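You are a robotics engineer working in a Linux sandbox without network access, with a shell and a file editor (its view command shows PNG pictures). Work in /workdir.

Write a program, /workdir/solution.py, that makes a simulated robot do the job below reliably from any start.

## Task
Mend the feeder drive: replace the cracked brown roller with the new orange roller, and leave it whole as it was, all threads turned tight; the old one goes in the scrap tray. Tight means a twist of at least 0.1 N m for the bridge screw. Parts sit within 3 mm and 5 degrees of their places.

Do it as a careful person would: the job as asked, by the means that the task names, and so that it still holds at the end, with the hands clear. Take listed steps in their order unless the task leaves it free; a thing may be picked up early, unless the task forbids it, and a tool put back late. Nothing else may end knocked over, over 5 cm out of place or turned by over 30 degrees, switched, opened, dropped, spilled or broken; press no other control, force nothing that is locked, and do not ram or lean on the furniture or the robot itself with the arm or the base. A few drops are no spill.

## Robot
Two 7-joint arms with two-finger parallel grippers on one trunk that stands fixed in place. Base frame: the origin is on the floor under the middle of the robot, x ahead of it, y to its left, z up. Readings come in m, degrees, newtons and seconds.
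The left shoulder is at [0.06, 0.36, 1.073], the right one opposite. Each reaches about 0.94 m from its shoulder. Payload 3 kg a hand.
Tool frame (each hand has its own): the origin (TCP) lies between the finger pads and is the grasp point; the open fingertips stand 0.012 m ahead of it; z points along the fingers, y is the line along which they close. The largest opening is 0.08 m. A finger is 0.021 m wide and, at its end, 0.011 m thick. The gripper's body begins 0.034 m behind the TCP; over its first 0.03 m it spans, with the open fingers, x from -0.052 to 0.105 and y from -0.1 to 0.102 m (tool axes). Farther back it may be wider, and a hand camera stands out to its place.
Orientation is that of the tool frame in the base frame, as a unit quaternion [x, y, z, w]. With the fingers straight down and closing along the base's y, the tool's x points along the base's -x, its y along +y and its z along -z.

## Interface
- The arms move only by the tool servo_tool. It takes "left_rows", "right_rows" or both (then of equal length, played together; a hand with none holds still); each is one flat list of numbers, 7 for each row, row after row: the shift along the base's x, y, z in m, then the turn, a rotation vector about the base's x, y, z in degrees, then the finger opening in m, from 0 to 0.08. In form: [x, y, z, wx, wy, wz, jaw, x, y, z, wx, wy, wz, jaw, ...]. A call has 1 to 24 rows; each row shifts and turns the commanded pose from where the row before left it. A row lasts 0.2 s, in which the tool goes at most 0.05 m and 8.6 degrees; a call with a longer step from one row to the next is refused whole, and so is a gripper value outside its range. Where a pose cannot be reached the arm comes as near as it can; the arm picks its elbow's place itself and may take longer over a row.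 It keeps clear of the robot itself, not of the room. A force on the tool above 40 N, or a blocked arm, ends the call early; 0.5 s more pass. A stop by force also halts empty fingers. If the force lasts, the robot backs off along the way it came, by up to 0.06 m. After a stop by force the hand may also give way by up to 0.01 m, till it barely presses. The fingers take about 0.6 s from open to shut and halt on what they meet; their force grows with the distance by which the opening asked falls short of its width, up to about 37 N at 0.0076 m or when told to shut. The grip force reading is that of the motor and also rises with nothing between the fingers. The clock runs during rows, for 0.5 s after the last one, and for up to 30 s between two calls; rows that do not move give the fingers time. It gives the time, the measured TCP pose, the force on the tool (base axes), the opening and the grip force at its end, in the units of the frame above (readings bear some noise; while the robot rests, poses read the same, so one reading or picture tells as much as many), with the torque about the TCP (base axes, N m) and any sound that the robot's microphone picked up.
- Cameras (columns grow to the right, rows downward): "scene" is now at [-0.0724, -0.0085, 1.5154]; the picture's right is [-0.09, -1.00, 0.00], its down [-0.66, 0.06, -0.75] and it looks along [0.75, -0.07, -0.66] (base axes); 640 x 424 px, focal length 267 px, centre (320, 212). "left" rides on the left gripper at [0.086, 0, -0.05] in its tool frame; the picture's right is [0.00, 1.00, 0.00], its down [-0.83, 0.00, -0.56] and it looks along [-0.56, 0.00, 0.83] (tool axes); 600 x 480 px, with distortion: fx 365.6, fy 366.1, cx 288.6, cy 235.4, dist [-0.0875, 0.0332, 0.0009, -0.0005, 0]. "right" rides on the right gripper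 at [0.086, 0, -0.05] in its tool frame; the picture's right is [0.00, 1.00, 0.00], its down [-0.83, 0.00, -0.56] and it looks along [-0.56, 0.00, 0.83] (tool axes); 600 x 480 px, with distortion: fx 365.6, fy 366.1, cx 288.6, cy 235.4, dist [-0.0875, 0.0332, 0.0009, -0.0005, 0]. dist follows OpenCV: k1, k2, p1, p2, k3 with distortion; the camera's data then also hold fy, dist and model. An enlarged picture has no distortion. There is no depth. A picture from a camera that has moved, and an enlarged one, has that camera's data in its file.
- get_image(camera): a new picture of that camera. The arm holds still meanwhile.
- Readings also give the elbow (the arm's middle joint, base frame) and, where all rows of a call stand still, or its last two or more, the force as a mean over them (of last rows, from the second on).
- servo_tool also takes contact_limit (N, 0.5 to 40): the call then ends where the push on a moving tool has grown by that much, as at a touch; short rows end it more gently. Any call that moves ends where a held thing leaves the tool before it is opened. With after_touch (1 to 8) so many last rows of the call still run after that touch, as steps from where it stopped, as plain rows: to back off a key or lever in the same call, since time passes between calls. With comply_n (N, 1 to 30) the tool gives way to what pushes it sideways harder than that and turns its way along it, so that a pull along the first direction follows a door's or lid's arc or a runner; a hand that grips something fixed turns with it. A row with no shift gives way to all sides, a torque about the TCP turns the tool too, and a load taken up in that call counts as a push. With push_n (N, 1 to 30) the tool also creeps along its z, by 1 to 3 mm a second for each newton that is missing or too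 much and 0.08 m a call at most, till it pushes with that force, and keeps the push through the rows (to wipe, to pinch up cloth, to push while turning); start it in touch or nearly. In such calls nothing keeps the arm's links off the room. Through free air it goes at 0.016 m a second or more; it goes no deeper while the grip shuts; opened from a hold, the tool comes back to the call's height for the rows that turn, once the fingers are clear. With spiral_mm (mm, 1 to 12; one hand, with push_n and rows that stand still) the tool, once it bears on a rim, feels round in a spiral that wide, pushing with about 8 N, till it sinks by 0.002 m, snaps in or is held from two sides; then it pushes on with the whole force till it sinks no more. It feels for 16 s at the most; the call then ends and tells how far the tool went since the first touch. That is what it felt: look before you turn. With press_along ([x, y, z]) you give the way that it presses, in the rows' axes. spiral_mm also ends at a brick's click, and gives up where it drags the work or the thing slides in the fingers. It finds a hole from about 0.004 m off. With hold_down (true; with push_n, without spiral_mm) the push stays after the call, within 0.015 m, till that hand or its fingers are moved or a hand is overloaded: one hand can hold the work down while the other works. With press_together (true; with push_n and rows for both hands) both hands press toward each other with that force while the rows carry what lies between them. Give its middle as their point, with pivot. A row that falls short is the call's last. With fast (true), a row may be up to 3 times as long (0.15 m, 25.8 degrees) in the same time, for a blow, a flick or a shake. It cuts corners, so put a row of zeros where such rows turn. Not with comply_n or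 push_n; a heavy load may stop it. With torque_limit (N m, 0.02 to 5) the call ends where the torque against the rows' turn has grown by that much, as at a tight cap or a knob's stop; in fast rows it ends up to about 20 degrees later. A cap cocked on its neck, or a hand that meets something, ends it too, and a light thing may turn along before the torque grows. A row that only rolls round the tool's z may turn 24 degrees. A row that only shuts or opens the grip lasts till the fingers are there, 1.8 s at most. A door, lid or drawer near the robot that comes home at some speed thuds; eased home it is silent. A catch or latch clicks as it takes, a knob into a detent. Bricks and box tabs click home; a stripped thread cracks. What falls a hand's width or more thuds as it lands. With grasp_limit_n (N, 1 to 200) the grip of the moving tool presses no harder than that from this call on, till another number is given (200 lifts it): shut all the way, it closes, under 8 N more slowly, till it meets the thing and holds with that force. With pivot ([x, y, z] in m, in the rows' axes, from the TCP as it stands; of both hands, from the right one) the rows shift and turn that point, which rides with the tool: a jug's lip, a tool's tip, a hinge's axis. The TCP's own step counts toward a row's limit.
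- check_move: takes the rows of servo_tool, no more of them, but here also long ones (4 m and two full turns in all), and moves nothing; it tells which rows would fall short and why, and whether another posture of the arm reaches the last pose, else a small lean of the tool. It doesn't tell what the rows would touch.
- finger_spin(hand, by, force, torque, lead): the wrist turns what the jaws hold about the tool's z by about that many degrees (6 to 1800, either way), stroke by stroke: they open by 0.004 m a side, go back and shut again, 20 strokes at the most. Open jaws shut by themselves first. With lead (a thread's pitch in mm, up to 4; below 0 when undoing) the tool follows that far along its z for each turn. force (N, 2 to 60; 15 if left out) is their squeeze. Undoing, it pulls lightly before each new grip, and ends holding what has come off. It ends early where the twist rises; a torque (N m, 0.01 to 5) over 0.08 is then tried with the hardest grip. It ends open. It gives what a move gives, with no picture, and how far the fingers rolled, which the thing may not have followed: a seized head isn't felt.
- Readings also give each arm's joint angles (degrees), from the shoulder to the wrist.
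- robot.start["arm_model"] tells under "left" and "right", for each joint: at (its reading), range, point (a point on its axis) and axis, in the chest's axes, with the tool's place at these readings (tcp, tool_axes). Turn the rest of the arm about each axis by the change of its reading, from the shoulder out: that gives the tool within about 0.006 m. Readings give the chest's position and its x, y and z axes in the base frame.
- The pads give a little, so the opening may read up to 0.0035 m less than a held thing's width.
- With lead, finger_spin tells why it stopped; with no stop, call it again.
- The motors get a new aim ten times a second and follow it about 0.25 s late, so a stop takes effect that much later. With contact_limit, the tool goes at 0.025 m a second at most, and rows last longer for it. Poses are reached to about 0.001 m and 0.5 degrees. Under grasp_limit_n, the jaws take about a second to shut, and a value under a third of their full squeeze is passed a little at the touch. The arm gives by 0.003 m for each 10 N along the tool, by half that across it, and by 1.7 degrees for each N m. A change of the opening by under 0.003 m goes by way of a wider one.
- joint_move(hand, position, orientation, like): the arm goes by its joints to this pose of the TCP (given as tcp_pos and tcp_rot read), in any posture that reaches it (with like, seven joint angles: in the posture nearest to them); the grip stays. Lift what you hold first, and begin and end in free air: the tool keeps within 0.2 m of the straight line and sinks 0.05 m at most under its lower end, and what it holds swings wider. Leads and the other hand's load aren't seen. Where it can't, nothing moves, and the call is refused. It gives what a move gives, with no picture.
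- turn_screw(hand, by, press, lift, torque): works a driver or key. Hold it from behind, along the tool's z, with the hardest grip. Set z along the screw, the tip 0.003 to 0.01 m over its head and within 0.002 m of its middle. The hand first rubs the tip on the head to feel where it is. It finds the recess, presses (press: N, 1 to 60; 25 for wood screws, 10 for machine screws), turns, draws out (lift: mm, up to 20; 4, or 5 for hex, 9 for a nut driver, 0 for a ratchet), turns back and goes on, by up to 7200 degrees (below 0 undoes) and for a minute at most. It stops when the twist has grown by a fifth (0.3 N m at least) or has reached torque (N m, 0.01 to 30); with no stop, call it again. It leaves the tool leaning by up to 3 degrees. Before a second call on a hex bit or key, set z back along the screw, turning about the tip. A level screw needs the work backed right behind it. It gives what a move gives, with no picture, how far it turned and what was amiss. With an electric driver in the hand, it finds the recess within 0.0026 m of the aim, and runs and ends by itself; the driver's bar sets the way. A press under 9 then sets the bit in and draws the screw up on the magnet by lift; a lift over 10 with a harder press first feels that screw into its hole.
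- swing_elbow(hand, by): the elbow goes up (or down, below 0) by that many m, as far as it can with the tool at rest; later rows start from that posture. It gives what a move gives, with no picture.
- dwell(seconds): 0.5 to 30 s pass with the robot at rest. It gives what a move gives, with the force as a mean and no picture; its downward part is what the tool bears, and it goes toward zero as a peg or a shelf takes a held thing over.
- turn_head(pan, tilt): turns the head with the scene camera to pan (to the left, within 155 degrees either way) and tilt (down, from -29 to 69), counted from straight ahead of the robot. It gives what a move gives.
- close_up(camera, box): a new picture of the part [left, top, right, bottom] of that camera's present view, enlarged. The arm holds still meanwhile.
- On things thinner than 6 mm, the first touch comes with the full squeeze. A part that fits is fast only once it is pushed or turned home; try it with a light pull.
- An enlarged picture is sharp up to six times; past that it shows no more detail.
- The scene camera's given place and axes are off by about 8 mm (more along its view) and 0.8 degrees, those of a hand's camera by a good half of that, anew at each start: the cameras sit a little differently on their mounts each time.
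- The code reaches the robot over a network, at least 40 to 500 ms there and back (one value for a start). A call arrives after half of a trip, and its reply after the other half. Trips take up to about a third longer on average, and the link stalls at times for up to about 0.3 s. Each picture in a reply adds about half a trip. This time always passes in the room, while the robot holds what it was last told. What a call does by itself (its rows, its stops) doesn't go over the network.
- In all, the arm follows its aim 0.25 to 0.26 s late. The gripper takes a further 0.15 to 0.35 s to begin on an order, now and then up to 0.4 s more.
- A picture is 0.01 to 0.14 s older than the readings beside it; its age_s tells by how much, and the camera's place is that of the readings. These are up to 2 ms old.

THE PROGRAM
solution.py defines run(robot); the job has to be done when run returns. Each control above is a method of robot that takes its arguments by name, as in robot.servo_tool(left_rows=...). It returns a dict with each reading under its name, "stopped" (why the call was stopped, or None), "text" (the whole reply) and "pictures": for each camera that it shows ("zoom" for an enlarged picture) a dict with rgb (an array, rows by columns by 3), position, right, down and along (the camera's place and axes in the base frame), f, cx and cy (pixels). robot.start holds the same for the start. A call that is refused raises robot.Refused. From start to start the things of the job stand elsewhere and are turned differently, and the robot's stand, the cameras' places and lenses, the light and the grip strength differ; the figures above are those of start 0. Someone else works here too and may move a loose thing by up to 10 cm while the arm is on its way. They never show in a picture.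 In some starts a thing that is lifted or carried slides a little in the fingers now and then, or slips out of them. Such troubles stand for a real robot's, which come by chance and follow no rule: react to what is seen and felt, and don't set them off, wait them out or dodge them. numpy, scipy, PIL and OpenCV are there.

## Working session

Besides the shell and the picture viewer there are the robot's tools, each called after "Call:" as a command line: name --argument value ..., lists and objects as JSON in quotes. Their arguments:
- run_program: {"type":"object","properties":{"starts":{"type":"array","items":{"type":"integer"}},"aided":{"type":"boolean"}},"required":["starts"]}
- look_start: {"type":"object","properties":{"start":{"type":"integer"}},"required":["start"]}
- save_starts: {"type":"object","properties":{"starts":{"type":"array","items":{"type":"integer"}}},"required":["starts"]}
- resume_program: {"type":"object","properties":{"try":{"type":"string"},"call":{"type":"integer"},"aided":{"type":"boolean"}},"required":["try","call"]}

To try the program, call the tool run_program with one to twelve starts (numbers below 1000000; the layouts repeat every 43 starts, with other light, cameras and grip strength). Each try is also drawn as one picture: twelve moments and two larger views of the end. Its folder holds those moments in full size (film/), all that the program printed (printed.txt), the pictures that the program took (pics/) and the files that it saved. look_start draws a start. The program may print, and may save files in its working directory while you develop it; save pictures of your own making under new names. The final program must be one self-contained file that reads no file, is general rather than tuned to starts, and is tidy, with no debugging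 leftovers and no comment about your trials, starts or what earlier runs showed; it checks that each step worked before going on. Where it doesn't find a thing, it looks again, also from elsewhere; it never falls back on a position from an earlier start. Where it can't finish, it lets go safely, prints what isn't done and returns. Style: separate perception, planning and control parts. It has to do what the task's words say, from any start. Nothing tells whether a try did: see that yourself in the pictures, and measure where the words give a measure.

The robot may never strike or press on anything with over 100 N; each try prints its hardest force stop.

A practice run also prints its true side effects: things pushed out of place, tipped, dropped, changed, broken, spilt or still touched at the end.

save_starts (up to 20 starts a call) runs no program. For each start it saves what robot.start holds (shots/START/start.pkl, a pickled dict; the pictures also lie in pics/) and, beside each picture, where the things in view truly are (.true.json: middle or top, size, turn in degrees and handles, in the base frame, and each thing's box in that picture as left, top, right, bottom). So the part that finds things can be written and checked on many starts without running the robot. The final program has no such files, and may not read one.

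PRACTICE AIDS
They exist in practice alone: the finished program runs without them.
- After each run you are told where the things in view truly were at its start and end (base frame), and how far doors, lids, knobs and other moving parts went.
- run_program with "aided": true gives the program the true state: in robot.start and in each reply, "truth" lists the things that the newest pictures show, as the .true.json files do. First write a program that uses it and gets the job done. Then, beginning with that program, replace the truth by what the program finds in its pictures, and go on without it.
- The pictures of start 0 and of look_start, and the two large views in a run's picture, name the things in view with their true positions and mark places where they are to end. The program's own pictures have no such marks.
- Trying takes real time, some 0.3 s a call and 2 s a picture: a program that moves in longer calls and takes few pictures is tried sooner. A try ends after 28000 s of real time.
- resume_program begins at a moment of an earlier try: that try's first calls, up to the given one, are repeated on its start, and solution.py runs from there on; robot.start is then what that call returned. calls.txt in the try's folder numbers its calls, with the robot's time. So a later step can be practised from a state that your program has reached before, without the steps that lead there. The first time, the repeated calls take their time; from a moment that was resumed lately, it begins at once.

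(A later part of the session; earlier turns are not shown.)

```bash
cd /workdir; cat src/6_job.py
```

```text
# ======================================================================================================================
# The job
# ======================================================================================================================

class Job:
    """The steps. Each starts from what is known to be done, so that it can be tried again after a setback."""

    def __init__(self, robot):
        self.robot = robot
        self.layout = Layout()
        self.places, self.stack = self.layout.places, self.layout.stack
        self.left, self.right = (Hand(robot, side, self.layout) for side in ("left", "right"))
        self.head_error = np.zeros(3)
        self.head_view = None
        self.home = None  # where the drive stood before it was pulled near
        self.turned = dict.fromkeys(SCREWS, 6 * STROKE)  # how far each screw is known to be run in
        self.tight = set()
        self.holster = None  # the hand's pose when it took the screwdriver
        self.doubted = []  # places where a lost part was looked for

    def steps(self):
        return [("look over the bench", self.look_over_bench),
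                ("bring the drive within reach", self.pull_drive_near),
                ("take out the first screw", lambda: self.take_out(SCREWS[0])),
                ("take out the second screw", lambda: self.take_out(SCREWS[1])),
                ("take off the bridge", lambda: self.take_off(BRIDGE)),
                ("take off the spacer", lambda: self.take_off(SPACER)),
                ("take off the cracked roller", lambda: self.take_off(OLD_ROLLER)),
                ("put the cracked roller in the scrap tray", self.scrap_old_roller),
                ("put on the new roller", lambda: self.put_on(NEW_ROLLER)),
                ("put on the spacer", lambda: self.put_on(SPACER)),
                ("put on the bridge", lambda: self.put_on(BRIDGE)),
                ("put in the first screw", lambda: self.put_in(SCREWS[0])),
                ("put in the second screw", lambda: self.put_in(SCREWS[1])),
                ("tighten the screws", self.tighten_screws),
                ("put the screwdriver back", self.return_driver),
                ("put the drive back in its place", lambda: self.slide_drive(self.home))]

    def run(self):
        undone = []
        for name, step in self.steps():
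            if undone or not self.attempt(name, step):
                undone.append(name)
        self.leave()
        print("Not done: " + "; ".join(undone) if undone else "The feeder drive is mended.")

    def attempt(self, name, step):
        for setbacks in range(5):
            try:
                if setbacks:
                    self.recover()
                step()
                return True
            except (Setback, self.robot.Refused) as setback:
                print(f"Trying to {name}: {setback}")
        return False

    def recover(self):
        for hand in (self.left, self.right):
            self.withdraw(hand)

    def withdraw(self, hand):
        """Takes a hand up and away from the work, and lays down a part that it holds."""
        hand.aim = hand.measured
        if hand.load is None:
            hand.grip(hand.jaw or min(0.08, max(hand.gap + 0.01, 0.019)))
        if hand.height < 0.3:
            hand.play(hand.rows_between(hand.aim, raised(hand.aim, 0.09 if hand.load is DRIVER else 0.05), 0.01))
        if isinstance(hand.load, Part):
            self.lay_down(hand)

    def leave(self):
        """Ends with the hands empty and clear of the work."""
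        self.attempt("take the hands away", self.recover)
        if self.right.load is DRIVER:
            self.attempt("put the screwdriver back", self.return_driver)
        for hand in (self.left, self.right):
            try:
                hand.let_go()
                hand.park()
            except (Setback, self.robot.Refused) as setback:
                print(f"While leaving: {setback}")

    # ---- Finding things

    @property
    def drive(self):
        return self.places[DRIVE]

    def overviews(self):
        """Views of the bench: from the head, then from the hands held high."""
        self.left.park()
        self.right.park()
        if self.head_view is None:
            self.robot.turn_head(pan=-4, tilt=44)
            self.head_view = View(self.robot.get_image(camera="scene")["pictures"]["scene"])
        corners = self.head_view.project(grid((0.55, 1.05), (-0.55, 0.42), BENCH))
        box = np.clip([corners.min(axis=0) - 10, corners.max(axis=0) + 10], 0, self.head_view.size)
        view = View(self.robot.close_up(camera="scene", box=box.ravel().tolist())["pictures"]["zoom"])
        view.frame[:3, 3] -= self.head_error
        yield view
        for hand, y in ((self.right, -0.35), (self.right, -0.05), (self.left, 0.25)):
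            (self.left if hand is self.right else self.right).park()
            hand.travel(upright((0.55, y, 1.12), 0))
            view = hand.look()
            hand.park()
            yield view

    def survey(self, things):
        missing = list(things)
        for count, view in enumerate(self.overviews()):
            for thing in list(missing):
                found = spot(view, thing)
                if found is not None:
                    self.places[thing] = found
                    missing.remove(thing)
            if count == 0 and self.places:
                self.layout.clutter = clutter(view, self.places)
            if not missing:
                return
        raise Setback("can't see the " + " or the ".join(thing.name for thing in missing))

    def look_over_bench(self):
        self.survey([DRIVE, TRAY, DRIVER, NEW_ROLLER])
        seen = self.drive
        self.calibrate()
        error = (seen - self.drive)[:3, 3] * (1, 1, 0)
        if norm(error) < 0.045:
            self.head_error += error
        self.survey([TRAY, DRIVER, NEW_ROLLER])

    def calibrate(self):
        """Sets the right camera's tilt on the hand by the drive, which stands level, and its place by the pads."""
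        hand, ups = self.right, []
        hand.travel(self.drive @ upright((0, -0.05, 0.25), 90), 0.06)
        self.places[DRIVE] = need(spot(hand.look(), DRIVE, around(self.drive, 0.13)), "the drive isn't where it was")
        for yaw in (75, 105):
            tools = [self.drive @ upright((0, -0.042, z), yaw) for z in (0.145, 0.17, 0.2)]
            hand.travel(need(self.layout.roomiest("right", tools, hand.jaw), "the drive is out of reach"))
            picture = hand.picture()
            view = hand.view_of(picture)
            in_camera = inv(view.frame) @ need(find_drive(view, self.drive, True, 1.2), "the drive isn't where it was")
            ups.append((in_camera[:3, 2], hand.aim[2, :3]))
            up_in_camera, up_in_tool = np.mean(ups, axis=0)
            hand.mount[:3, :3] = align(hand.mount[:3, :3] @ up_in_camera, up_in_tool) @ hand.mount[:3, :3]
            hand.register(picture)
            self.places[DRIVE] = levelled(hand.aim @ hand.mount @ in_camera)

    def notice(self, view):
        """Notes where the waiting new roller lies, if it happens to be in view."""
        if NEW_ROLLER in self.places:
            seen = spot(view, NEW_ROLLER, around(self.places[NEW_ROLLER], 0.12))
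            if seen is not None and confirm(view, NEW_ROLLER, seen) is not None:
                self.places[NEW_ROLLER] = seen

    def sight_drive(self, tool, jaw=None):
        """Takes the right hand to a pose given in the drive's frame, and from there measures where the drive is."""
        for _ in range(3):
            before = self.drive
            self.right.travel(need(leaned("right", before @ tool), "the drive is out of reach"), jaw)
            view = self.right.look()
            self.notice(view)
            self.places[DRIVE] = levelled(need(find_drive(view, before, BRIDGE in self.stack), "lost sight of the drive"))
            if norm((self.drive - before)[:3, 3]) < 0.01 and abs(yaw_of(inv(before) @ self.drive)) < 4:
                return view
        raise Setback("the drive doesn't stay put")

    # ---- Sliding the drive by the bridge's knob

    def pull_drive_near(self):
        self.home = self.drive if self.home is None else self.home
        self.slide_drive(self.layout.work_place())

    def slide_drive(self, goal):
        hand, knob = self.right, BRIDGE.seat @ grasp_of(BRIDGE)
        for _ in range(3):
            if norm((goal - self.drive)[:2, 3]) < 0.008:
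                return
            self.sight_drive(raised(knob, 0.05), BRIDGE.jaw)
            shift = pose((goal - self.drive)[:3, 3] * (1, 1, 0))
            ends = [need(leaned("right", tool), "the drive is out of reach")
                    for tool in (self.drive @ knob, shift @ self.drive @ knob)]
            tool = pose(ends[0][:3, 3], max(ends, key=lean_of)[:3, :3])
            hand.move(raised(tool, 0.025))
            hand.descend(tool, BRIDGE)
            hand.pinch("knob", BRIDGE.width)
            hand.move(raised(hand.aim, 0.003), rest=0)
            hand.feel(shift @ hand.aim, 20)
            hand.move(raised(hand.aim, -0.003), rest=0)
            self.places[DRIVE] = pose(hand.aim[:3, 3] - tool[:3, 3]) @ self.drive
            hand.grip(BRIDGE.jaw)
            self.sight_drive(raised(knob, 0.05))
        raise Setback("the drive won't slide")

    # ---- Turning the screws with the fingers

    def straddle(self, screw, roll):
        """Puts the open fingers round a screw's head, just over the bridge, the wrist rolled so far from its middle."""
        hand = self.right
        self.sight_drive(upright((0, 0, 0.115), 90), screw.jaw)
        hand.move(upright(apply(self.drive @ screw.seat, (0, 0, 0.038)), hand.yaw))
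        hand.roll(hand.roll_to_middle + roll)
        hand.trim(raised(hand.aim, -0.01))
        touched = hand.feel(raised(hand.aim, -0.017), 3, 0.0015)
        if not touched or hand.aim[2, 3] - self.drive[2, 3] > BRIDGE_TOP + 0.016:
            raise Setback("the fingers don't get round the screw")
        hand.move(raised(hand.aim, 0.0009), rest=0)

    def screw_holds(self, lift):
        """Pulls lightly at the screw in the fingers."""
        hand, start = self.right, self.right.aim
        holds = hand.feel(raised(start, lift), 3, 0.001)
        hand.move(start, rest=0)
        return holds

    def swing_back(self, screw, start):
        """Lets go of a screw and takes the fingers back to where a stroke starts, clear of the bridge."""
        hand = self.right
        hand.grip(screw.jaw)
        hand.arrive([hand.row((0, 0, 0.003))] + hand.rows_to_roll(hand_yaw("right", start) - hand.yaw) +
                    [hand.row((start - raised(hand.aim, 0.003))[:3, 3]), hand.row()], start)

    def leave_screw(self, screw):
        hand = self.right
        hand.grip(screw.jaw)
        hand.move(raised(hand.aim, 0.03), rest=0)
        hand.roll(hand_yaw("right", self.drive @ grasp_of(screw)) - hand.yaw)

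    def undo(self, screw):
        hand = self.right
        self.straddle(screw, -STROKE / 2)
        start = hand.aim
        for strokes in range(1, 11):
            hand.pinch(screw.name, screw.width)
            hand.roll(STROKE, LEAD)
            self.turned[screw] = max(0, self.turned[screw] - STROKE)
            if not self.turned[screw] and not self.screw_holds(0.002):
                return self.leave_screw(screw)
            self.swing_back(screw, raised(start, LEAD * min(strokes, 2)))
        raise Setback("it doesn't come out")

    def run_in(self, screw):
        hand = self.right
        self.straddle(screw, STROKE / 2)
        start = raised(hand.aim, LEAD / 2)
        for _ in range(14):
            self.swing_back(screw, raised(start, LEAD * np.clip((THREAD - self.turned[screw]) / STROKE, 0, 2)))
            hand.pinch(screw.name, screw.width)
            hand.play(hand.rows_to_roll(-STROKE, -LEAD), torque_limit=0.11)
            stroke = hand_yaw("right", start) - hand.yaw
            self.turned[screw] += stroke
            if self.turned[screw] > THREAD + 700 or (self.turned[screw] > THREAD and stroke < 100):
                break
        holds = self.screw_holds(0.004)
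        self.leave_screw(screw)
        if not holds:
            self.turned[screw] = 0
            raise Setback("it doesn't take its thread")

    def take_out(self, screw):
        if screw in self.stack:
            self.undo(screw)
        self.take_off(screw)

    def put_in(self, screw):
        self.put_on(screw)
        self.run_in(screw)

    # ---- Moving the parts

    def leads(self, hand, part, last):
        """Places where a loose part may be: where it was last, then whatever looks like it from all sides and from afar."""
        if part in self.places:
            yield last
        for yaw in (0, 90, -60, 170):
            tool = upright((*last[:2, 3], BENCH + 0.2), yaw * HANDEDNESS[hand.side]) @ pose((0.08, 0, 0))
            tool[0, 3] -= max(0, overreach(hand.side, tool[:3, 3]))
            hand.travel(self.layout.above(hand_shape(0.08), tool), 0.08)
            places = self.likenesses(hand.look(), part, around(last, 0.16))
            if part in SCREWS:
                places = [self.examine(hand, part, apply(place, part.waist)) for place in places]
            yield from (place for place in places if place is not None)
        if part not in SCREWS:
            for view in self.overviews():
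                yield from self.likenesses(view, part, around(last, 0.3))

    def unlike_others(self, view, part):
        """A view in which the things that might be taken for a part are masked."""
        others = {thing: place for thing, place in self.layout.everything([part]).items() if thing not in (DRIVE, BRIDGE, TRAY)}
        view.clear[cv2.dilate(silhouettes(view, {BLOCK: self.drive, **others}), np.ones((9, 9), np.uint8)) > 0] = 0
        return view

    def likenesses(self, view, part, area):
        places = []
        self.unlike_others(view, part)
        for _ in range(6 if part in SCREWS else 2):
            found = spot(view, part, area, self.doubted)
            if found is not None and all(norm(found - place) > 0.01 for place in places):
                self.doubted.append(found[:2, 3])
                places.append(found)
        return places

    def examine(self, hand, part, point):
        return locate(hand.look_closely(point), part, point, self.drive)

    def measure(self, hand, part):
        """A loose part's pose as the hand over it sees it, or None."""
        place, small = self.places[part], part in SCREWS
        view = hand.look_closely(apply(place, part.waist)) if small else hand.look()
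        found = confirm(view, part, place)
        if found is not None:
            return found
        found = spot(self.unlike_others(hand.look() if small else view, part), part, around(place, 0.03 if small else 0.05))
        point = colour_spot(part, place) if found is None else apply(found, (0, 0, 0.75 * part.height))
        return self.examine(hand, part, point) if small else locate(view, part, point, self.drive)

    def close_in(self, hand, part, jaw):
        """Looks at a part from where it would be gripped, or else from another side. Tells whether two looks agreed."""
        blind = []
        for _ in range(5):
            tool = self.layout.grasp(hand.side, part, jaw, blind)
            if tool is None or len(blind) > 1:
                break
            hand.travel(self.layout.above(hand_shape(jaw), raised(tool, 0.15 if part is FALLEN else 0.05)), jaw)
            before, found = self.places[part], self.measure(hand, part)
            if found is None:
                blind.append(tool)
                continue
            self.places[part] = found
            if agree(part, found, before):
                return True
        return False

    def find(self, hand, part, jaw):
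        """Finds a loose part and leaves the open hand over it."""
        last = self.places.get(part, flat((*hand.aim[:2, 3], BENCH)))
        for self.places[part] in self.leads(hand, part, last):
            if self.close_in(hand, part, jaw):
                return
        self.places[part] = last
        raise Setback(f"can't find the {part.name}")

    def pick_up(self, hand, part):
        jaw = part.jaw + 0.01
        self.find(hand, part, jaw)
        place, tool = self.places[part], need(self.layout.grasp(hand.side, part, jaw), f"the {part.name} is out of reach")
        self.layout.tried.append(tool)
        hand.travel(self.layout.above(hand_shape(jaw), raised(tool, 0.025)))
        hand.descend(tool, part)
        hand.pinch(part.name, part.width if is_flat(place) else (0.002, jaw))
        hand.lift(part, held_as(part, place, hand.actual))
        del self.places[part]
        self.doubted, self.layout.tried = [], []
        hand.move(raised(hand.aim, 0.008), 0.01, rest=0)

    def lay_down(self, hand):
        """Stands the held part on a free spot; only the cracked roller goes where the left hand can take it over."""
        part = hand.load

        def cost(points):
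            beyond = overreach("left", points) - 0.06
            unsteady = part in SCREWS or lean_of(hand.held) > 4
            return (20 * np.maximum(0, beyond) if part is OLD_ROLLER else 0.5 * (beyond < 0.03)) + \
                unsteady * self.layout.cramped(hand.side, points)

        shape = hand_shape(part.jaw + 0.01) + footprint(part, hand.held)
        tool = need(self.layout.free_spot(hand.side, shape, setting_down(part, hand.held), hand.aim, cost), "no room on the bench")
        hand.travel(raised(tool, 0.024))
        hand.feel(raised(tool, -0.006), 5)
        if hand.aim[2, 3] - tool[2, 3] > 0.006:
            self.layout.block(tool, 0.03)
            raise Setback(f"something is in the way of the {part.name}")
        hand.release(part.jaw)
        self.places[part] = flat((*apply(tool @ hand.held, part.waist)[:2], BENCH), yaw_of(tool @ hand.held))
        hand.move(raised(hand.aim, 0.04), rest=0)

    def take_off(self, part):
        hand, grasp = self.right, part.seat @ grasp_of(part)
        if part in self.stack:
            self.sight_drive(at_height(grasp, 0.115 if BRIDGE in self.stack else 0.09), part.jaw)
            hand.move(raised(self.drive @ grasp, 0.03), rest=0)
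            hand.descend(self.drive @ grasp, part)
            hand.pinch(part.name, part.width)
            hand.lift(part, held_as(part, self.drive @ part.seat, hand.actual))
            self.stack.remove(part)
            hand.feel(raised(hand.aim, part.mouth - part.seat[2, 3] + 0.004), 10)
        else:
            self.pick_up(hand, part)
        self.lay_down(hand)

    def put_on(self, part):
        hand = self.right
        if part in self.stack:
            return
        self.pick_up(hand, part)
        for _ in range(4):
            if lean_of(hand.held) > 4:
                self.lay_down(hand)
                self.pick_up(hand, part)
        over_pin, hover = part.mouth - part.seat[2, 3], 0.022 if part is BRIDGE else 0.012
        view = self.sight_drive(raised(part.seat, over_pin + hover) @ inv(hand.held))
        hand.held = need(fit_held(view, part, hand.aim, hand.held), f"the {part.name} has shifted in the fingers")
        if lean_of(hand.held) > 8:
            raise Setback(f"the {part.name} has tipped in the fingers")
        for seated in tries(self.drive @ part.seat @ inv(hand.held), 0.0019, 3, 1.6):
            hand.trim(raised(seated, over_pin + 0.003))
            hand.feel(raised(seated, -0.004), 7, 0.003, comply_n=2)
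            if hand.aim[2, 3] - seated[2, 3] < min(0.003, over_pin / 2):
                hand.release(part.jaw)
                self.stack.append(part)
                return hand.move(raised(hand.aim, 0.04), 0.01, rest=0)
            hand.feel(at_height(hand.aim, seated[2, 3] + over_pin + 0.003), 10, comply_n=2)
        raise Setback(f"the {part.name} doesn't go on its pin")

    def scrap_old_roller(self):
        hand = self.left
        self.right.park()
        self.pick_up(hand, OLD_ROLLER)
        for height in (0.12, 0.05):
            tool = need(self.layout.over("left", TRAY, height, OLD_ROLLER.jaw), "the tray is out of reach")
            hand.travel(tool)
            if height > 0.1:
                self.places[TRAY] = need(spot(hand.look(), TRAY, around(self.places[TRAY], 0.13)), "the tray isn't where it was")
        hand.feel(at_height(tool, BENCH + OLD_ROLLER.grip), 4)
        hand.release(OLD_ROLLER.jaw)
        hand.travel(raised(tool, 0.05))
        scrapped = holds_roller(hand.look(), self.places[TRAY])
        hand.park()
        if not scrapped:
            self.places[OLD_ROLLER] = self.places[TRAY]
            raise Setback("the cracked roller isn't in the tray")

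    # ---- The screwdriver

    def sight_driver(self):
        """Measures where the screwdriver stands in its holder, after standing it there if it has fallen."""
        hand = self.right
        for _ in range(4):
            before = self.places[DRIVER] = self.places.pop(HOLDER, self.places.get(DRIVER))
            tool = need(self.layout.over("right", DRIVER, DRIVER_GRIP, 0.06), "the screwdriver is out of reach")
            hand.travel(raised(tool, 0.06), 0.06)
            found = find_cap(hand.look(), before)
            if found is None:
                self.places[HOLDER] = self.places.pop(DRIVER)
                self.retrieve_driver()
            else:
                self.places[DRIVER] = found
                if norm((found - before)[:3, 3]) < 0.01:
                    return pose(apply(found, (0, 0, DRIVER_GRIP)), tool[:3, :3])
        raise Setback("the screwdriver doesn't stand in its holder")

    def take_driver(self):
        """Draws the screwdriver from its holder; returns its tip in the tool's frame."""
        hand, tool = self.right, self.sight_driver()
        hand.move(raised(tool, 0.045), rest=0)
        hand.descend(tool, DRIVER)
        hand.pinch(DRIVER.name, (0.025, 0.036))
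        self.holster = hand.actual
        self.places[HOLDER] = self.places.pop(DRIVER)
        hand.load, hand.held = DRIVER, pose((0, 0, DRIVER_GRIP - 0.003))
        hand.feel(raised(hand.aim, 0.09), 15, comply_n=3)
        tip = self.measure_tip()
        self.places[HOLDER] = flat((*apply(self.holster, tip * (DRIVER_GRIP - HOLDER_TOP) / tip[2])[:2], BENCH))
        return tip

    def measure_tip(self):
        """Finds the tip in the tool's frame: its direction from the camera, its depth by a touch on the bare bench."""
        hand = self.right
        length = hand.held[2, 3]
        bare = [(x, 0, length, 0.012) for x in (0, -0.02, -0.04)] + hand_shape(0.03)
        tool = need(self.layout.free_spot("right", bare, upright((0, 0, BENCH + length), 0), hand.aim), "no room on the bench")
        hand.travel(raised(tool, 0.015))
        guess = apply(hand.aim, hand.held[:3, 3])
        view = hand.look_closely(guess)
        ray = hand.aim[:3, :3].T @ view.ray(need(tip_pixel(view, guess), "can't see the screwdriver's tip"))
        if not hand.feel(raised(tool, -0.008), 3, 0.002):
            raise Setback("the screwdriver's tip doesn't reach the bench")
        camera = hand.mount[:3, 3]
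        hand.held = pose(camera + ray * (hand.height - camera[2]) / ray[2])
        hand.move(raised(hand.aim, 0.02), rest=0)
        return hand.held[:3, 3]

    def tighten_screws(self):
        for screw in SCREWS:
            for _ in range(5):
                if screw not in self.tight:
                    self.tighten(screw)
            if screw not in self.tight:
                raise Setback("a screw doesn't get tight")

    def tighten(self, screw):
        """One stroke: the tip drops into the recess as it turns, and goes on in small steps till the twist is there."""
        hand, u, pressing = self.right, screw.seat[0, 3], {"push_n": 10, "hold_down": True}
        tip = self.measure_tip() if hand.load is DRIVER else self.take_driver()
        self.sight_drive(axis_upright(tip, (u, 0, 0.075), 110))
        hand.move(axis_upright(tip, apply(self.drive, (u, 0, HEAD_TOP + 0.008)), 130))
        hand.trim(raised(hand.aim, -0.005))
        hand.play([hand.row()] * 6, **pressing)
        hand.play(hand.rows_to_roll(-110, step=8), torque_limit=0.2, **pressing)
        for _ in range(10):
            hand.play(hand.rows_to_roll(-6) + [hand.row()] * 3, **pressing)
            if hand.reading("moment")[2] > TWIST:
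                self.tight.add(screw)
                break
        hand.play(hand.rows_to_roll(3) + [hand.row()] * 2, **pressing)
        if hand.feel(raised(hand.aim, 0.015), 16, 0.005):
            raise Setback("the screwdriver sticks in the screw")

    def holster_driver(self, bottom):
        """Lowers the held screwdriver into its holder, toward a pose of the hand. Tells whether it went in."""
        hand = self.right
        for tool in tries(bottom, 0.004, 3):
            hand.move(at_height(tool, hand.aim[2, 3]))
            over = hand.aim
            hand.feel(tool, 7, comply_n=2)
            if hand.aim[2, 3] - tool[2, 3] < 0.02:
                hand.release(0.06)
                self.places[DRIVER] = self.places.pop(HOLDER)
                hand.move(hand.aim @ pose((0, 0, -0.06)), rest=0)
                return True
            hand.feel(at_height(hand.aim, over[2, 3]), 15, comply_n=3)
        return False

    def retrieve_driver(self):
        """Takes the fallen screwdriver across its handle, and tips the hand to stand it in its holder."""
        hand, hole = self.right, self.places[HOLDER][:3, 3]
        self.pick_up(hand, FALLEN)
        for _ in range(3):
            if hand.gap < 0.02 or apply(hand.held, FALLEN_TIP)[2] < 0 or not is_flat(hand.aim @ hand.held):
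                self.lay_down(hand)
                self.pick_up(hand, FALLEN)
        tip = apply(hand.held, FALLEN_TIP)
        yaw = heading(hole - SHOULDERS["right"]) - 50 + 180 * (tip[0] < 0)  # aslant to the arm, as the wrist needs
        bottom = axis_upright(tip, hole + (0, 0, 0.02), yaw)
        aloft = upright((*bottom[:2, 3], BENCH + 0.32), yaw)
        aloft[0, 3] -= max(0, overreach("right", aloft[:3, 3]))
        hand.travel(aloft)
        hand.move(raised(bottom, HOLDER_TOP))
        stands = self.holster_driver(bottom)
        hand.move(raised(hand.aim, 0.06))
        hand.move(aloft)
        if not stands:
            raise Setback("the screwdriver doesn't go into its holder")

    def return_driver(self):
        hand = self.right
        if hand.load is DRIVER:
            tip = self.measure_tip()
            bottom = axis_upright(tip, self.places[HOLDER][:3, 3] - (0, 0, 0.002), hand_yaw("right", self.holster))
            hand.travel(raised(bottom, HOLDER_TOP + 0.02))
            if not self.holster_driver(bottom):
                raise Setback("the screwdriver doesn't go into its holder")
        self.sight_driver()


def run(robot):
    Job(robot).run()
```

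```bash
cd /workdir; cat src/5_control.py src/4_planning.py
```

```text
# ======================================================================================================================
# Control
# ======================================================================================================================

class Setback(Exception):
    """A step didn't work out. It may be tried again after a fresh look."""


def need(value, lack):
    if value is None:
        raise Setback(lack)
    return value


class Hand:
    """One arm with its gripper and its camera."""

    def __init__(self, robot, side, layout):
        self.robot, self.side, self.layout = robot, side, layout
        self.reply = robot.start
        self.aim = self.measured
        self.jaw = min(0.08, self.gap)
        self.load, self.held = None, None  # the thing in the fingers, and its pose in the tool's frame
        self.mount = inv(self.aim) @ View(robot.start["pictures"][side]).frame
        self.register(robot.start["pictures"][side])

    # ---- Readings

    def reading(self, name):
        return np.array(self.reply[f"{self.side}_{name}"], float)

    @property
    def measured(self):
        return pose(self.reading("tcp_pos"), Rotation.from_quat(self.reading("tcp_rot")).as_matrix())

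    @property
    def actual(self):
        """Where the hand most likely is: the arm misses its aim by more than the readings are off."""
        return pose(0.2 * self.aim[:3, 3] + 0.8 * self.measured[:3, 3], self.measured[:3, :3])

    @property
    def gap(self):
        return float(self.reading("finger_gap"))

    @property
    def height(self):
        return self.aim[2, 3] - BENCH

    @property
    def yaw(self):
        return hand_yaw(self.side, self.aim)

    @property
    def roll_to_middle(self):
        """The turn about the vertical that brings the right wrist to the middle of its range."""
        return self.reading("joint angles")[6] - np.mean(self.robot.start["arm_model"][self.side]["range"][6])

    # ---- The camera

    def register(self, picture):
        """Sets the camera's place on the hand by where the finger pads show in a picture."""
        pads = fit_pads(View(picture, self.mount), np.eye(4), self.gap)
        if pads is not None:
            self.mount = inv(pads) @ self.mount

    def picture(self):
        self.aim = self.actual
        return self.robot.get_image(camera=self.side)["pictures"][self.side]

    def view_of(self, picture):
        view = View(picture, self.aim @ self.mount)
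        view.mask_fingers(self.aim, self.gap)
        return view

    def look(self):
        return self.view_of(self.picture())

    def look_closely(self, point):
        """An enlarged view of a point, at five pixels to the millimetre."""
        view = View(self.robot.start["pictures"][self.side], self.aim @ self.mount)
        half = view.size / 2 * np.clip(view.focal[0] / norm(point - view.frame[:3, 3]) / 5000, 1 / 6, 0.9)
        middle = np.clip(view.project(point), half, view.size - half)
        box = np.r_[middle - half, middle + half].tolist()
        return View(self.robot.close_up(camera=self.side, box=box)["pictures"]["zoom"], view.frame)

    # ---- Motion

    def play(self, rows, **options):
        """Plays rows; tells whether they ran to their end."""
        for first in range(0, len(rows), 24):
            batch = np.array(rows[first:first + 24])
            self.reply = self.robot.servo_tool(**{f"{self.side}_rows": batch.ravel().tolist()}, **options)
            for row in batch:
                self.aim = pose(self.aim[:3, 3] + row[:3], twist(row[:6])[:3, :3] @ self.aim[:3, :3])
            yielded = options.keys() & {"comply_n", "push_n"} or "out of reach" in self.reply["text"]
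            if yielded or self.reply["stopped"]:
                self.aim = self.measured
            self.check_load()
            if self.reply["stopped"]:
                return False
        return True

    def row(self, shift=(0, 0, 0), rotation=(0, 0, 0)):
        return np.r_[shift, rotation, self.jaw]

    def rows_between(self, start, end, step):
        poses = [start] + glide(self.side, start, end, step)
        return [self.row(after[:3, 3] - before[:3, 3],
                         Rotation.from_matrix(after[:3, :3] @ before[:3, :3].T).as_rotvec(degrees=True))
                for before, after in zip(poses, poses[1:])]

    def rows_to_roll(self, angle, rise=0, step=24):
        count = int(abs(angle) / step) + 1
        return [self.row((0, 0, rise / count), (0, 0, angle / count))] * count

    def arrive(self, rows, target):
        if not self.play(rows):
            raise Setback(f"the {self.side} hand was stopped on its way")
        if 0.002 < norm(self.aim[:3, 3] - target[:3, 3]) < 0.03:
            self.play(self.rows_between(self.aim, target, 0.01) + [self.row()])
        if norm(self.measured[:3, 3] - target[:3, 3]) > 0.01:
            raise Setback(f"the {self.side} hand can't get where it should")

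    def move(self, target, step=0.02, rest=1):
        self.arrive(self.rows_between(self.aim, target, step) + [self.row()] * rest, target)

    def trim(self, target):
        """Goes to a pose, and then takes up what the arm has missed it by."""
        self.move(target, 0.01)
        self.aim = self.actual
        self.move(target, rest=0)

    def travel(self, target, jaw=None):
        """Goes to a pose in free air, over whatever is in the way."""
        jaw = self.jaw if jaw is None else jaw
        shape = hand_shape(max(jaw, self.gap))
        if self.load is not None:
            shape += [(*self.held[:3, 3], 0.01)] if self.load is DRIVER else footprint(self.load, self.held)
        heights = self.aim[2, 3], target[2, 3]
        floor = min(heights) if self.load else min(max(heights), BENCH + 0.2)
        corners, rows = [self.aim] + self.layout.route(self.side, shape, self.aim, target, floor), []
        for start, end in zip(corners, corners[1:]):
            rows += self.rows_between(start, end, 0.02 if self.load else 0.03)
            self.jaw = jaw
        self.arrive(rows + [self.row()] * 2, target)

    def feel(self, target, force, step=0.004, **options):
        """Goes gently toward a pose; tells whether it met something on the way."""
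        return not self.play(self.rows_between(self.aim, target, step), contact_limit=force, **options)

    def descend(self, target, thing):
        """Brings the open fingers down round a thing."""
        self.feel(target, 5)
        if self.aim[2, 3] - target[2, 3] > 0.0035:
            raise Setback(f"something is in the way of the {thing.name}")

    def roll(self, angle, rise=0):
        self.arrive(self.rows_to_roll(angle, rise), raised(self.aim, rise))

    def park(self):
        self.travel(upright((0.45, -0.45 * HANDEDNESS[self.side], 1.08), 0))

    # ---- The fingers

    def grip(self, jaw):
        self.jaw = jaw
        self.play([self.row()] * 2)

    def pinch(self, thing, width):
        self.grip(0)
        if not width[0] < self.gap < width[1]:
            raise Setback(f"the fingers missed the {thing}")

    def lift(self, thing, held):
        """Takes up what has been pinched, unless it holds fast."""
        if self.feel(raised(self.aim, 0.004), 7):
            raise Setback(f"the {thing.name} doesn't lift")
        self.load, self.held = thing, held

    def release(self, jaw):
        self.load = None
        self.grip(jaw)

    def let_go(self):
        """Lowers whatever is still in the fingers till it rests on something, and opens them."""
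        if self.load is not None:
            self.load, lifted = None, self.aim
            self.feel(at_height(self.aim, BENCH), 5)
            self.grip(self.gap + 0.015)
            self.move(lifted)

    def check_load(self):
        if self.load is not None and self.gap < 0.002:
            lost, self.load = self.load, None
            raise Setback(f"the {lost.name} slipped out of the fingers")


# ======================================================================================================================
# Planning
# ======================================================================================================================

DOWN = np.diag([-1.0, 1, -1])
SHOULDERS = {"left": np.array([0.06, 0.36, 1.073]), "right": np.array([0.06, -0.36, 1.073])}
HANDEDNESS = {"left": -1, "right": 1}
REACH = 0.76  # from the shoulder, for an upright hand with some bend left in the arm
ARM, WRIST, WRIST_OFFSET = 0.702, 0.207, 0.088  # shoulder to wrist; from there along and across the hand's axis
LEAN = 32  # how far a hand may be tipped with its fingertips on the bench
FINGERTIPS = grid((-0.0105, 0.0105), 0, 0.012)


def upright(position, yaw):
    return pose(position, turn("z", yaw) @ DOWN)


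def hand_yaw(side, tool):
    """The hand's turn about the vertical, counted through the range that its wrist can roll."""
    return wrap(heading(tool[:2, 1]) - 90, heading(tool[:3, 3] - SHOULDERS[side]) + 45 * HANDEDNESS[side])


def grasp_of(part):
    """The tool's pose in the frame of a part that it holds."""
    return upright((0, 0, part.grip), 90)


def overreach(side, points):
    return norm((points - SHOULDERS[side])[..., :2], axis=-1) - REACH


def reaches(side, tool):
    shoulder = (SHOULDERS[side] - tool[:3, 3]) @ tool[:3, :3]
    return np.hypot(norm(shoulder[:2]) - WRIST_OFFSET, shoulder[2] + WRIST) < ARM


def tipped(tool, angle):
    return tool @ pose(rotation=turn("y", angle))


def leans(side, tool, step=3):
    """The pose, tipped ever more about the fingers' closing line, wherever that has the wrist within reach."""
    tools = [tipped(tool, angle) for angle in sorted(range(-24, 25, step), key=abs)]
    return [tool for tool in tools if reaches(side, tool)]


def leaned(side, tool):
    return next(iter(leans(side, tool)), None)


def handy(side, yaws):
    """Those of some yaws that the wrist rolls to with ease, the easiest first."""
    yaws = wrap(np.asarray(yaws) * HANDEDNESS[side], 65)
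    return [yaw * HANDEDNESS[side] for yaw in sorted(yaws, key=lambda yaw: abs(yaw - 10)) if -70 < yaw < 200]


def grasp_on(part, place, yaw, pitch):
    """The hand's pose with a part's waist between the pads, or as near to that as the fingertips can get down."""
    rotation = tipped(upright((0, 0, 0), yaw), pitch)[:3, :3]
    if part is BRIDGE:
        rotation = align(rotation[:, 1], place[:3, 0] * np.sign(place[:3, 0] @ rotation[:, 1])) @ rotation
    tool = pose(apply(place, part.waist), rotation) @ pose((0, 0, -BITE))
    if part is BRIDGE:
        tool = pose(place[:3, 2] * max(0, 0.0085 - apply(inv(place) @ tool, FINGERTIPS)[:, 2].min())) @ tool
    elif pitch:
        tool = tool @ pose((np.clip(sunk(tool, part.lowest(place)) / tool[2, 0], -0.005, 0.005), 0, 0))
    return raised(tool, sunk(tool, part.lowest(place)))


def sunk(tool, floor):
    return max(0, floor + 0.0005 - apply(tool, FINGERTIPS)[:, 2].min())


def held_as(part, place, tool):
    """A part's pose in the tool's frame once the fingers have squared it up and centred it between them."""
    held = inv(tool) @ place
    held = held @ flat((0, 0, 0), wrap(heading(-held[1]), 0, 180 if part is FALLEN else 360))
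    return pose(-apply(held, part.waist) * (0, 1, 0)) @ held


def likeness(tool, others):
    """Counts the hand poses that are like one, from 1 for the same down to 0 where the fingers or the body are elsewhere."""
    body = [(0, 0, 0), (0, 0.05, -0.05)]
    return sum(max(0, 1 - norm(apply(tool, body) - apply(other, body)) / 0.03) for other in others)


def awkwardness(part, place, tool):
    """What speaks against a grasp, in metres of room: a leaning hand, or one that can't stand the part upright."""
    held = inv(tool) @ place
    if part is FALLEN:
        corners = apply(held, part.corners)
        into_palm = -0.031 - np.min(corners[:, 2], where=np.abs(corners[:, 0]) < 0.1, initial=-0.031)
        return 0.03 * abs(held[2, 1] - 0.4) + 0.1 * norm(apply(held, part.waist)) + 5 * into_palm
    askew = 0.02 * abs(held[1, 2]) + 0.5 * abs(apply(held, part.waist)[0])
    return askew + 6e-4 * abs(pitch_of(tool)) + 0.0013 * max(0, lean_of(held) - LEAN - part.steady)


def setting_down(part, held):
    """The hand's pose that sets a held part down at the origin, as nearly upright as the hand can lean."""
    pitch = pitch_of(inv(held))
    tool = tipped(upright((0, 0, 0), 0), np.clip(pitch, -LEAN, LEAN))
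    tool = pose(-apply(tool @ held, part.waist) * (1, 1, 0) + (0, 0, BENCH - part.lowest(tool @ held))) @ tool
    return raised(tool, sunk(tool, BENCH))


def glide(side, start, end, step):
    """Poses from one to another, each within a row's travel of the one before."""
    yaws = np.array([hand_yaw(side, tool) for tool in (start, end)])
    tilts = np.array([Rotation.from_matrix(tool[:3, :3] @ DOWN @ turn("z", -yaw)).as_rotvec(degrees=True)
                      for yaw, tool in zip(yaws, (start, end))])
    steps = np.c_[[start[:3, 3], end[:3, 3]], tilts]
    count = int(max(norm(end[:3, 3] - start[:3, 3]) / step, (np.ptp(yaws) + norm(tilts[1] - tilts[0])) / 8.2)) + 1
    return [twist(weights @ steps) @ upright((0, 0, 0), weights @ yaws)
            for weights in np.linspace((1, 0), (0, 1), count + 1)[1:]]


def tries(seated, step, rings, bias=1):
    """A hand pose that should seat a thing, then others ever farther off; with a bias, mainly along the fingers' width."""
    shifts = [step * np.array([i + j / 2, 0.87 * j, 0]) for i, j in product(range(-4, 5), repeat=2)]
    shifts.sort(key=lambda shift: norm(shift * (1, bias, 0)))
    return [pose(turn("z", heading(seated[:, 1]) - 90) @ shift) @ seated
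            for shift in shifts if norm(shift * (1, bias, 0)) < (rings + 0.1) * step]


def at_height(tool, z):
    return raised(tool, z - tool[2, 3])


def axis_upright(tip, point, yaw):
    """The tool's pose that stands a held screwdriver upright with its tip on a point."""
    rotation = turn("z", yaw) @ DOWN @ align(tip, (0, 0, 1))
    return pose(point - rotation @ tip, rotation)


# A shape is a list of discs (x, y, z, radius) that cover a body from below.

def hand_shape(jaw):
    fingers = [(0, side * (jaw / 2 + out), z, radius) for side in (1, -1)
               for out, z, radius in ((0.005, 0.012, 0.012), (0.015, -0.012, 0.015))]
    return fingers + [(x, y, -0.034, radius) for x, y, radius in
                      ((0, 0, 0.052), (0, 0.065, 0.042), (0, -0.065, 0.042), (0.075, 0, 0.035))] + [(0, 0, -0.15, 0.08)]


def footprint(thing, frame=np.eye(4)):
    lows, highs = thing.top[:, :2].min(axis=0), thing.top[:, :2].max(axis=0)
    radius = min(*highs, 0.02)
    spots = grid(*(np.linspace(low + radius, high - radius, int((high - low) / radius - 0.01)) for low, high in zip(lows, highs)), 0)
    return [(*point, radius) for point in apply(frame, spots)]


def cells_of(points):
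    cells = np.rint((points[:, :2] - CELLS[0, 0, :2]) / CELL).astype(int)
    return tuple(np.clip(cells, 0, np.array(CELLS.shape[:2]) - 1).T)


class Layout:
    """Where the things stand, and the room that this leaves."""

    def __init__(self):
        self.places = {}
        self.stack = [OLD_ROLLER, SPACER, BRIDGE, *SCREWS]  # the parts that are on the drive
        self.clutter = np.zeros(CELLS.shape[:2])
        self.tried = []  # grasps that haven't got the part which is being picked up

    def everything(self, without=()):
        """The poses of the things, those on the drive included."""
        places = {thing: frame for thing, frame in self.places.items() if thing not in without}
        if DRIVE in places:
            places.update({part: places[DRIVE] @ part.seat for part in self.stack if part not in without})
        return places

    def block(self, frame, radius):
        self.clutter[cells_of(apply(flat(frame[:3, 3]), disc(radius, 0)))] = LOW

    def room(self, shape, frames, without=(), floor=BENCH):
        """For each pose of a shape over a floor, the least sideways gap to anything that stands as high."""
        heights, frames = self.clutter.copy(), np.array(frames)
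        for thing, frame in self.everything(without).items():
            points = apply(frame, thing.top)
            np.maximum.at(heights, cells_of(points), points[:, 2] - BENCH)
        discs = np.array(shape)
        points = (frames[:, None, :3, :3] @ discs[:, :3, None])[..., 0] + frames[:, None, :3, 3]
        levels = np.round((np.maximum(floor, points[..., 2] - 0.006) - BENCH) / 0.002) * 0.002
        gaps = np.ones(levels.shape)
        for level in np.unique(levels[levels < heights.max()]):
            gaps[levels == level] = distance_transform_edt(heights <= level, sampling=CELL)[cells_of(points[levels == level])]
        return np.min(gaps - discs[:, 3], axis=1)

    def route(self, side, shape, start, end, floor):
        """The corners of a way to a pose. It keeps above a floor, and rises over whatever is in the way."""
        way, levels = [start] + glide(side, start, end, 0.01), floor + np.arange(0, 0.55, 0.035) ** 2
        blocked = self.room(shape, [at_height(tool, z) for z in levels for tool in way]) < 0.014
        heights = levels[blocked.reshape(len(levels), -1)[:-1].sum(axis=0)]
        heights = np.minimum(np.maximum.accumulate(heights), np.maximum.accumulate(heights[::-1])[::-1])
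        corners = [at_height(start, heights[0])]
        for i in np.flatnonzero(np.diff(heights)):
            tool = way[i] if heights[i + 1] > heights[i] else way[i + 1]
            corners += [at_height(tool, heights[i]), at_height(tool, heights[i + 1])]
        return corners + [at_height(end, heights[-1]), end]

    def above(self, shape, tool):
        """A pose, raised as far as it takes to give a shape room."""
        tools = [raised(tool, rise) for rise in np.arange(0, 0.25, 0.01)]
        return tools[np.argmax(self.room(shape, tools) > 0.003)]

    def roomiest(self, side, tools, jaw, without=()):
        """Of hand poses in order of liking, the first with room to spare or else the roomiest, leaned to be in reach."""
        tools = [leaning for tool in tools for leaning in leans(side, tool, 6)]
        if not tools:
            return None
        room = self.room(hand_shape(jaw), tools, without)
        return tools[np.argmax(np.minimum(room, 0.015) - 6e-4 * np.array([lean_of(tool) for tool in tools]))]

    def over(self, side, thing, height, jaw):
        """A hand pose at some height over a thing, turned any way."""
        point = apply(self.places[thing], (0, 0, height))
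        return self.roomiest(side, [upright(point, yaw) for yaw in handy(side, range(0, 360, 15))], jaw, [thing])

    def grasp(self, side, part, jaw, shunned=()):
        """A hand pose on a loose part that has room and, if it can be, one from which the part can be stood upright."""
        place = self.places[part]
        if part.oblong:
            yaws = handy(side, yaw_of(place) + np.array([90, 270]))
        else:
            yaws = handy(side, np.arange(0, 360, 15) + (0 if is_flat(place) else heading(place[:, 2])))
        tools = [grasp_on(part, place @ pose((0, slide, 0)), yaw, pitch)
                 for slide, yaw, pitch in product(part.slides, yaws, range(-LEAN, LEAN + 1, 8))]
        if part in SCREWS:
            tools += [grasp_on(part, place, yaw, 0) @ pose((x, 0, 0)) for yaw in yaws for x in (-0.006, 0.006)]
        tools = [tool for tool in tools if reaches(side, tool)]
        if not tools:
            return None
        costs = [awkwardness(part, place, tool) + 0.015 * likeness(tool, self.tried) + 0.06 * likeness(tool, shunned) for tool in tools]
        floor = BENCH if part.lowest(place) < BENCH + 0.008 else part.lowest(place) + 0.004
        room = self.room(hand_shape(jaw), tools, [part], floor)
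        return tools[np.argmax(np.minimum(room, 0.015) + 4 * np.minimum(room, 0) - np.round(costs, 4))]

    def cramped(self, side, points):
        """What speaks against some spots for a part that the hand may have to lean over from any side."""
        room = self.room([(0, 0, 0, 0)], [pose(point) for point in points])
        return 2 * np.maximum(0, 0.12 - room) + 2 * np.maximum(0, overreach(side, points) + 0.1)

    def free_spot(self, side, shape, tool, near, cost=lambda points: 0):
        """Shifts and turns a hand pose to where a shape has room, close to a pose and well in from the bench's edge."""
        points = CELLS[::3, ::3].reshape(-1, 3) * (1, 1, 0)
        points = points[overreach(side, points) < 0]
        turns = np.arange(-180, 180, 30)
        yaws = handy(side, hand_yaw(side, near) + turns)
        tools = np.array([flat(point, yaw) @ tool for yaw in yaws for point in points])
        points = tools[:, :3, 3]
        room = self.room(shape, tools)
        fits = (room > 0.004) & [reaches(side, tool) for tool in tools]
        inland = distance_transform_edt(self.clutter != NO_BENCH, sampling=CELL)[cells_of(points)]
        detour = norm(points[:, :2] - near[:2, 3], axis=1)
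        detour += 5e-4 * np.abs(np.repeat(yaws, len(tools) // len(yaws)) - hand_yaw(side, near))
        stretch = np.maximum(0, overreach(side, points) + WRIST * abs(tool[2, 0]))
        scores = 12 * np.minimum(room, 0.03) + 3 * np.minimum(inland, 0.1) - detour - 3 * stretch - cost(points)
        return tools[fits][np.argmax(scores[fits])] if fits.any() else None

    def work_place(self):
        """The nearest place for the drive where the right hand can reach both screws and spin round them."""
        shifts = grid(*[np.arange(-0.14, 0.141, 0.01)] * 2, 0)
        drives = np.array([pose(shift) @ self.places[DRIVE] for shift in shifts])
        screws = drives[:, None, :3, :] @ np.array([(u, 0, 0, 1) for u in POSTS])[:, :, None]
        spare = -overreach("right", screws[..., 0]).max(axis=1) + 0.015
        spin = self.room([(u, 0, BRIDGE_TOP + 0.046, 0.11) for u in POSTS], drives, [DRIVE]) + 0.002
        ways = [[pose(shift * share) @ self.places[DRIVE] for shift in shifts] for share in np.linspace(0, 1, 8)]
        slide = np.array([self.room(footprint(DRIVE), way, [DRIVE]) for way in ways])
        slide = 0.015 + np.minimum(slide - np.minimum(slide[0], 0.015), 0).min(axis=0)
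        return drives[np.argmax(20 * np.minimum(np.min([spare, spin, slide], axis=0), 0.015) - norm(shifts, axis=1))]
```

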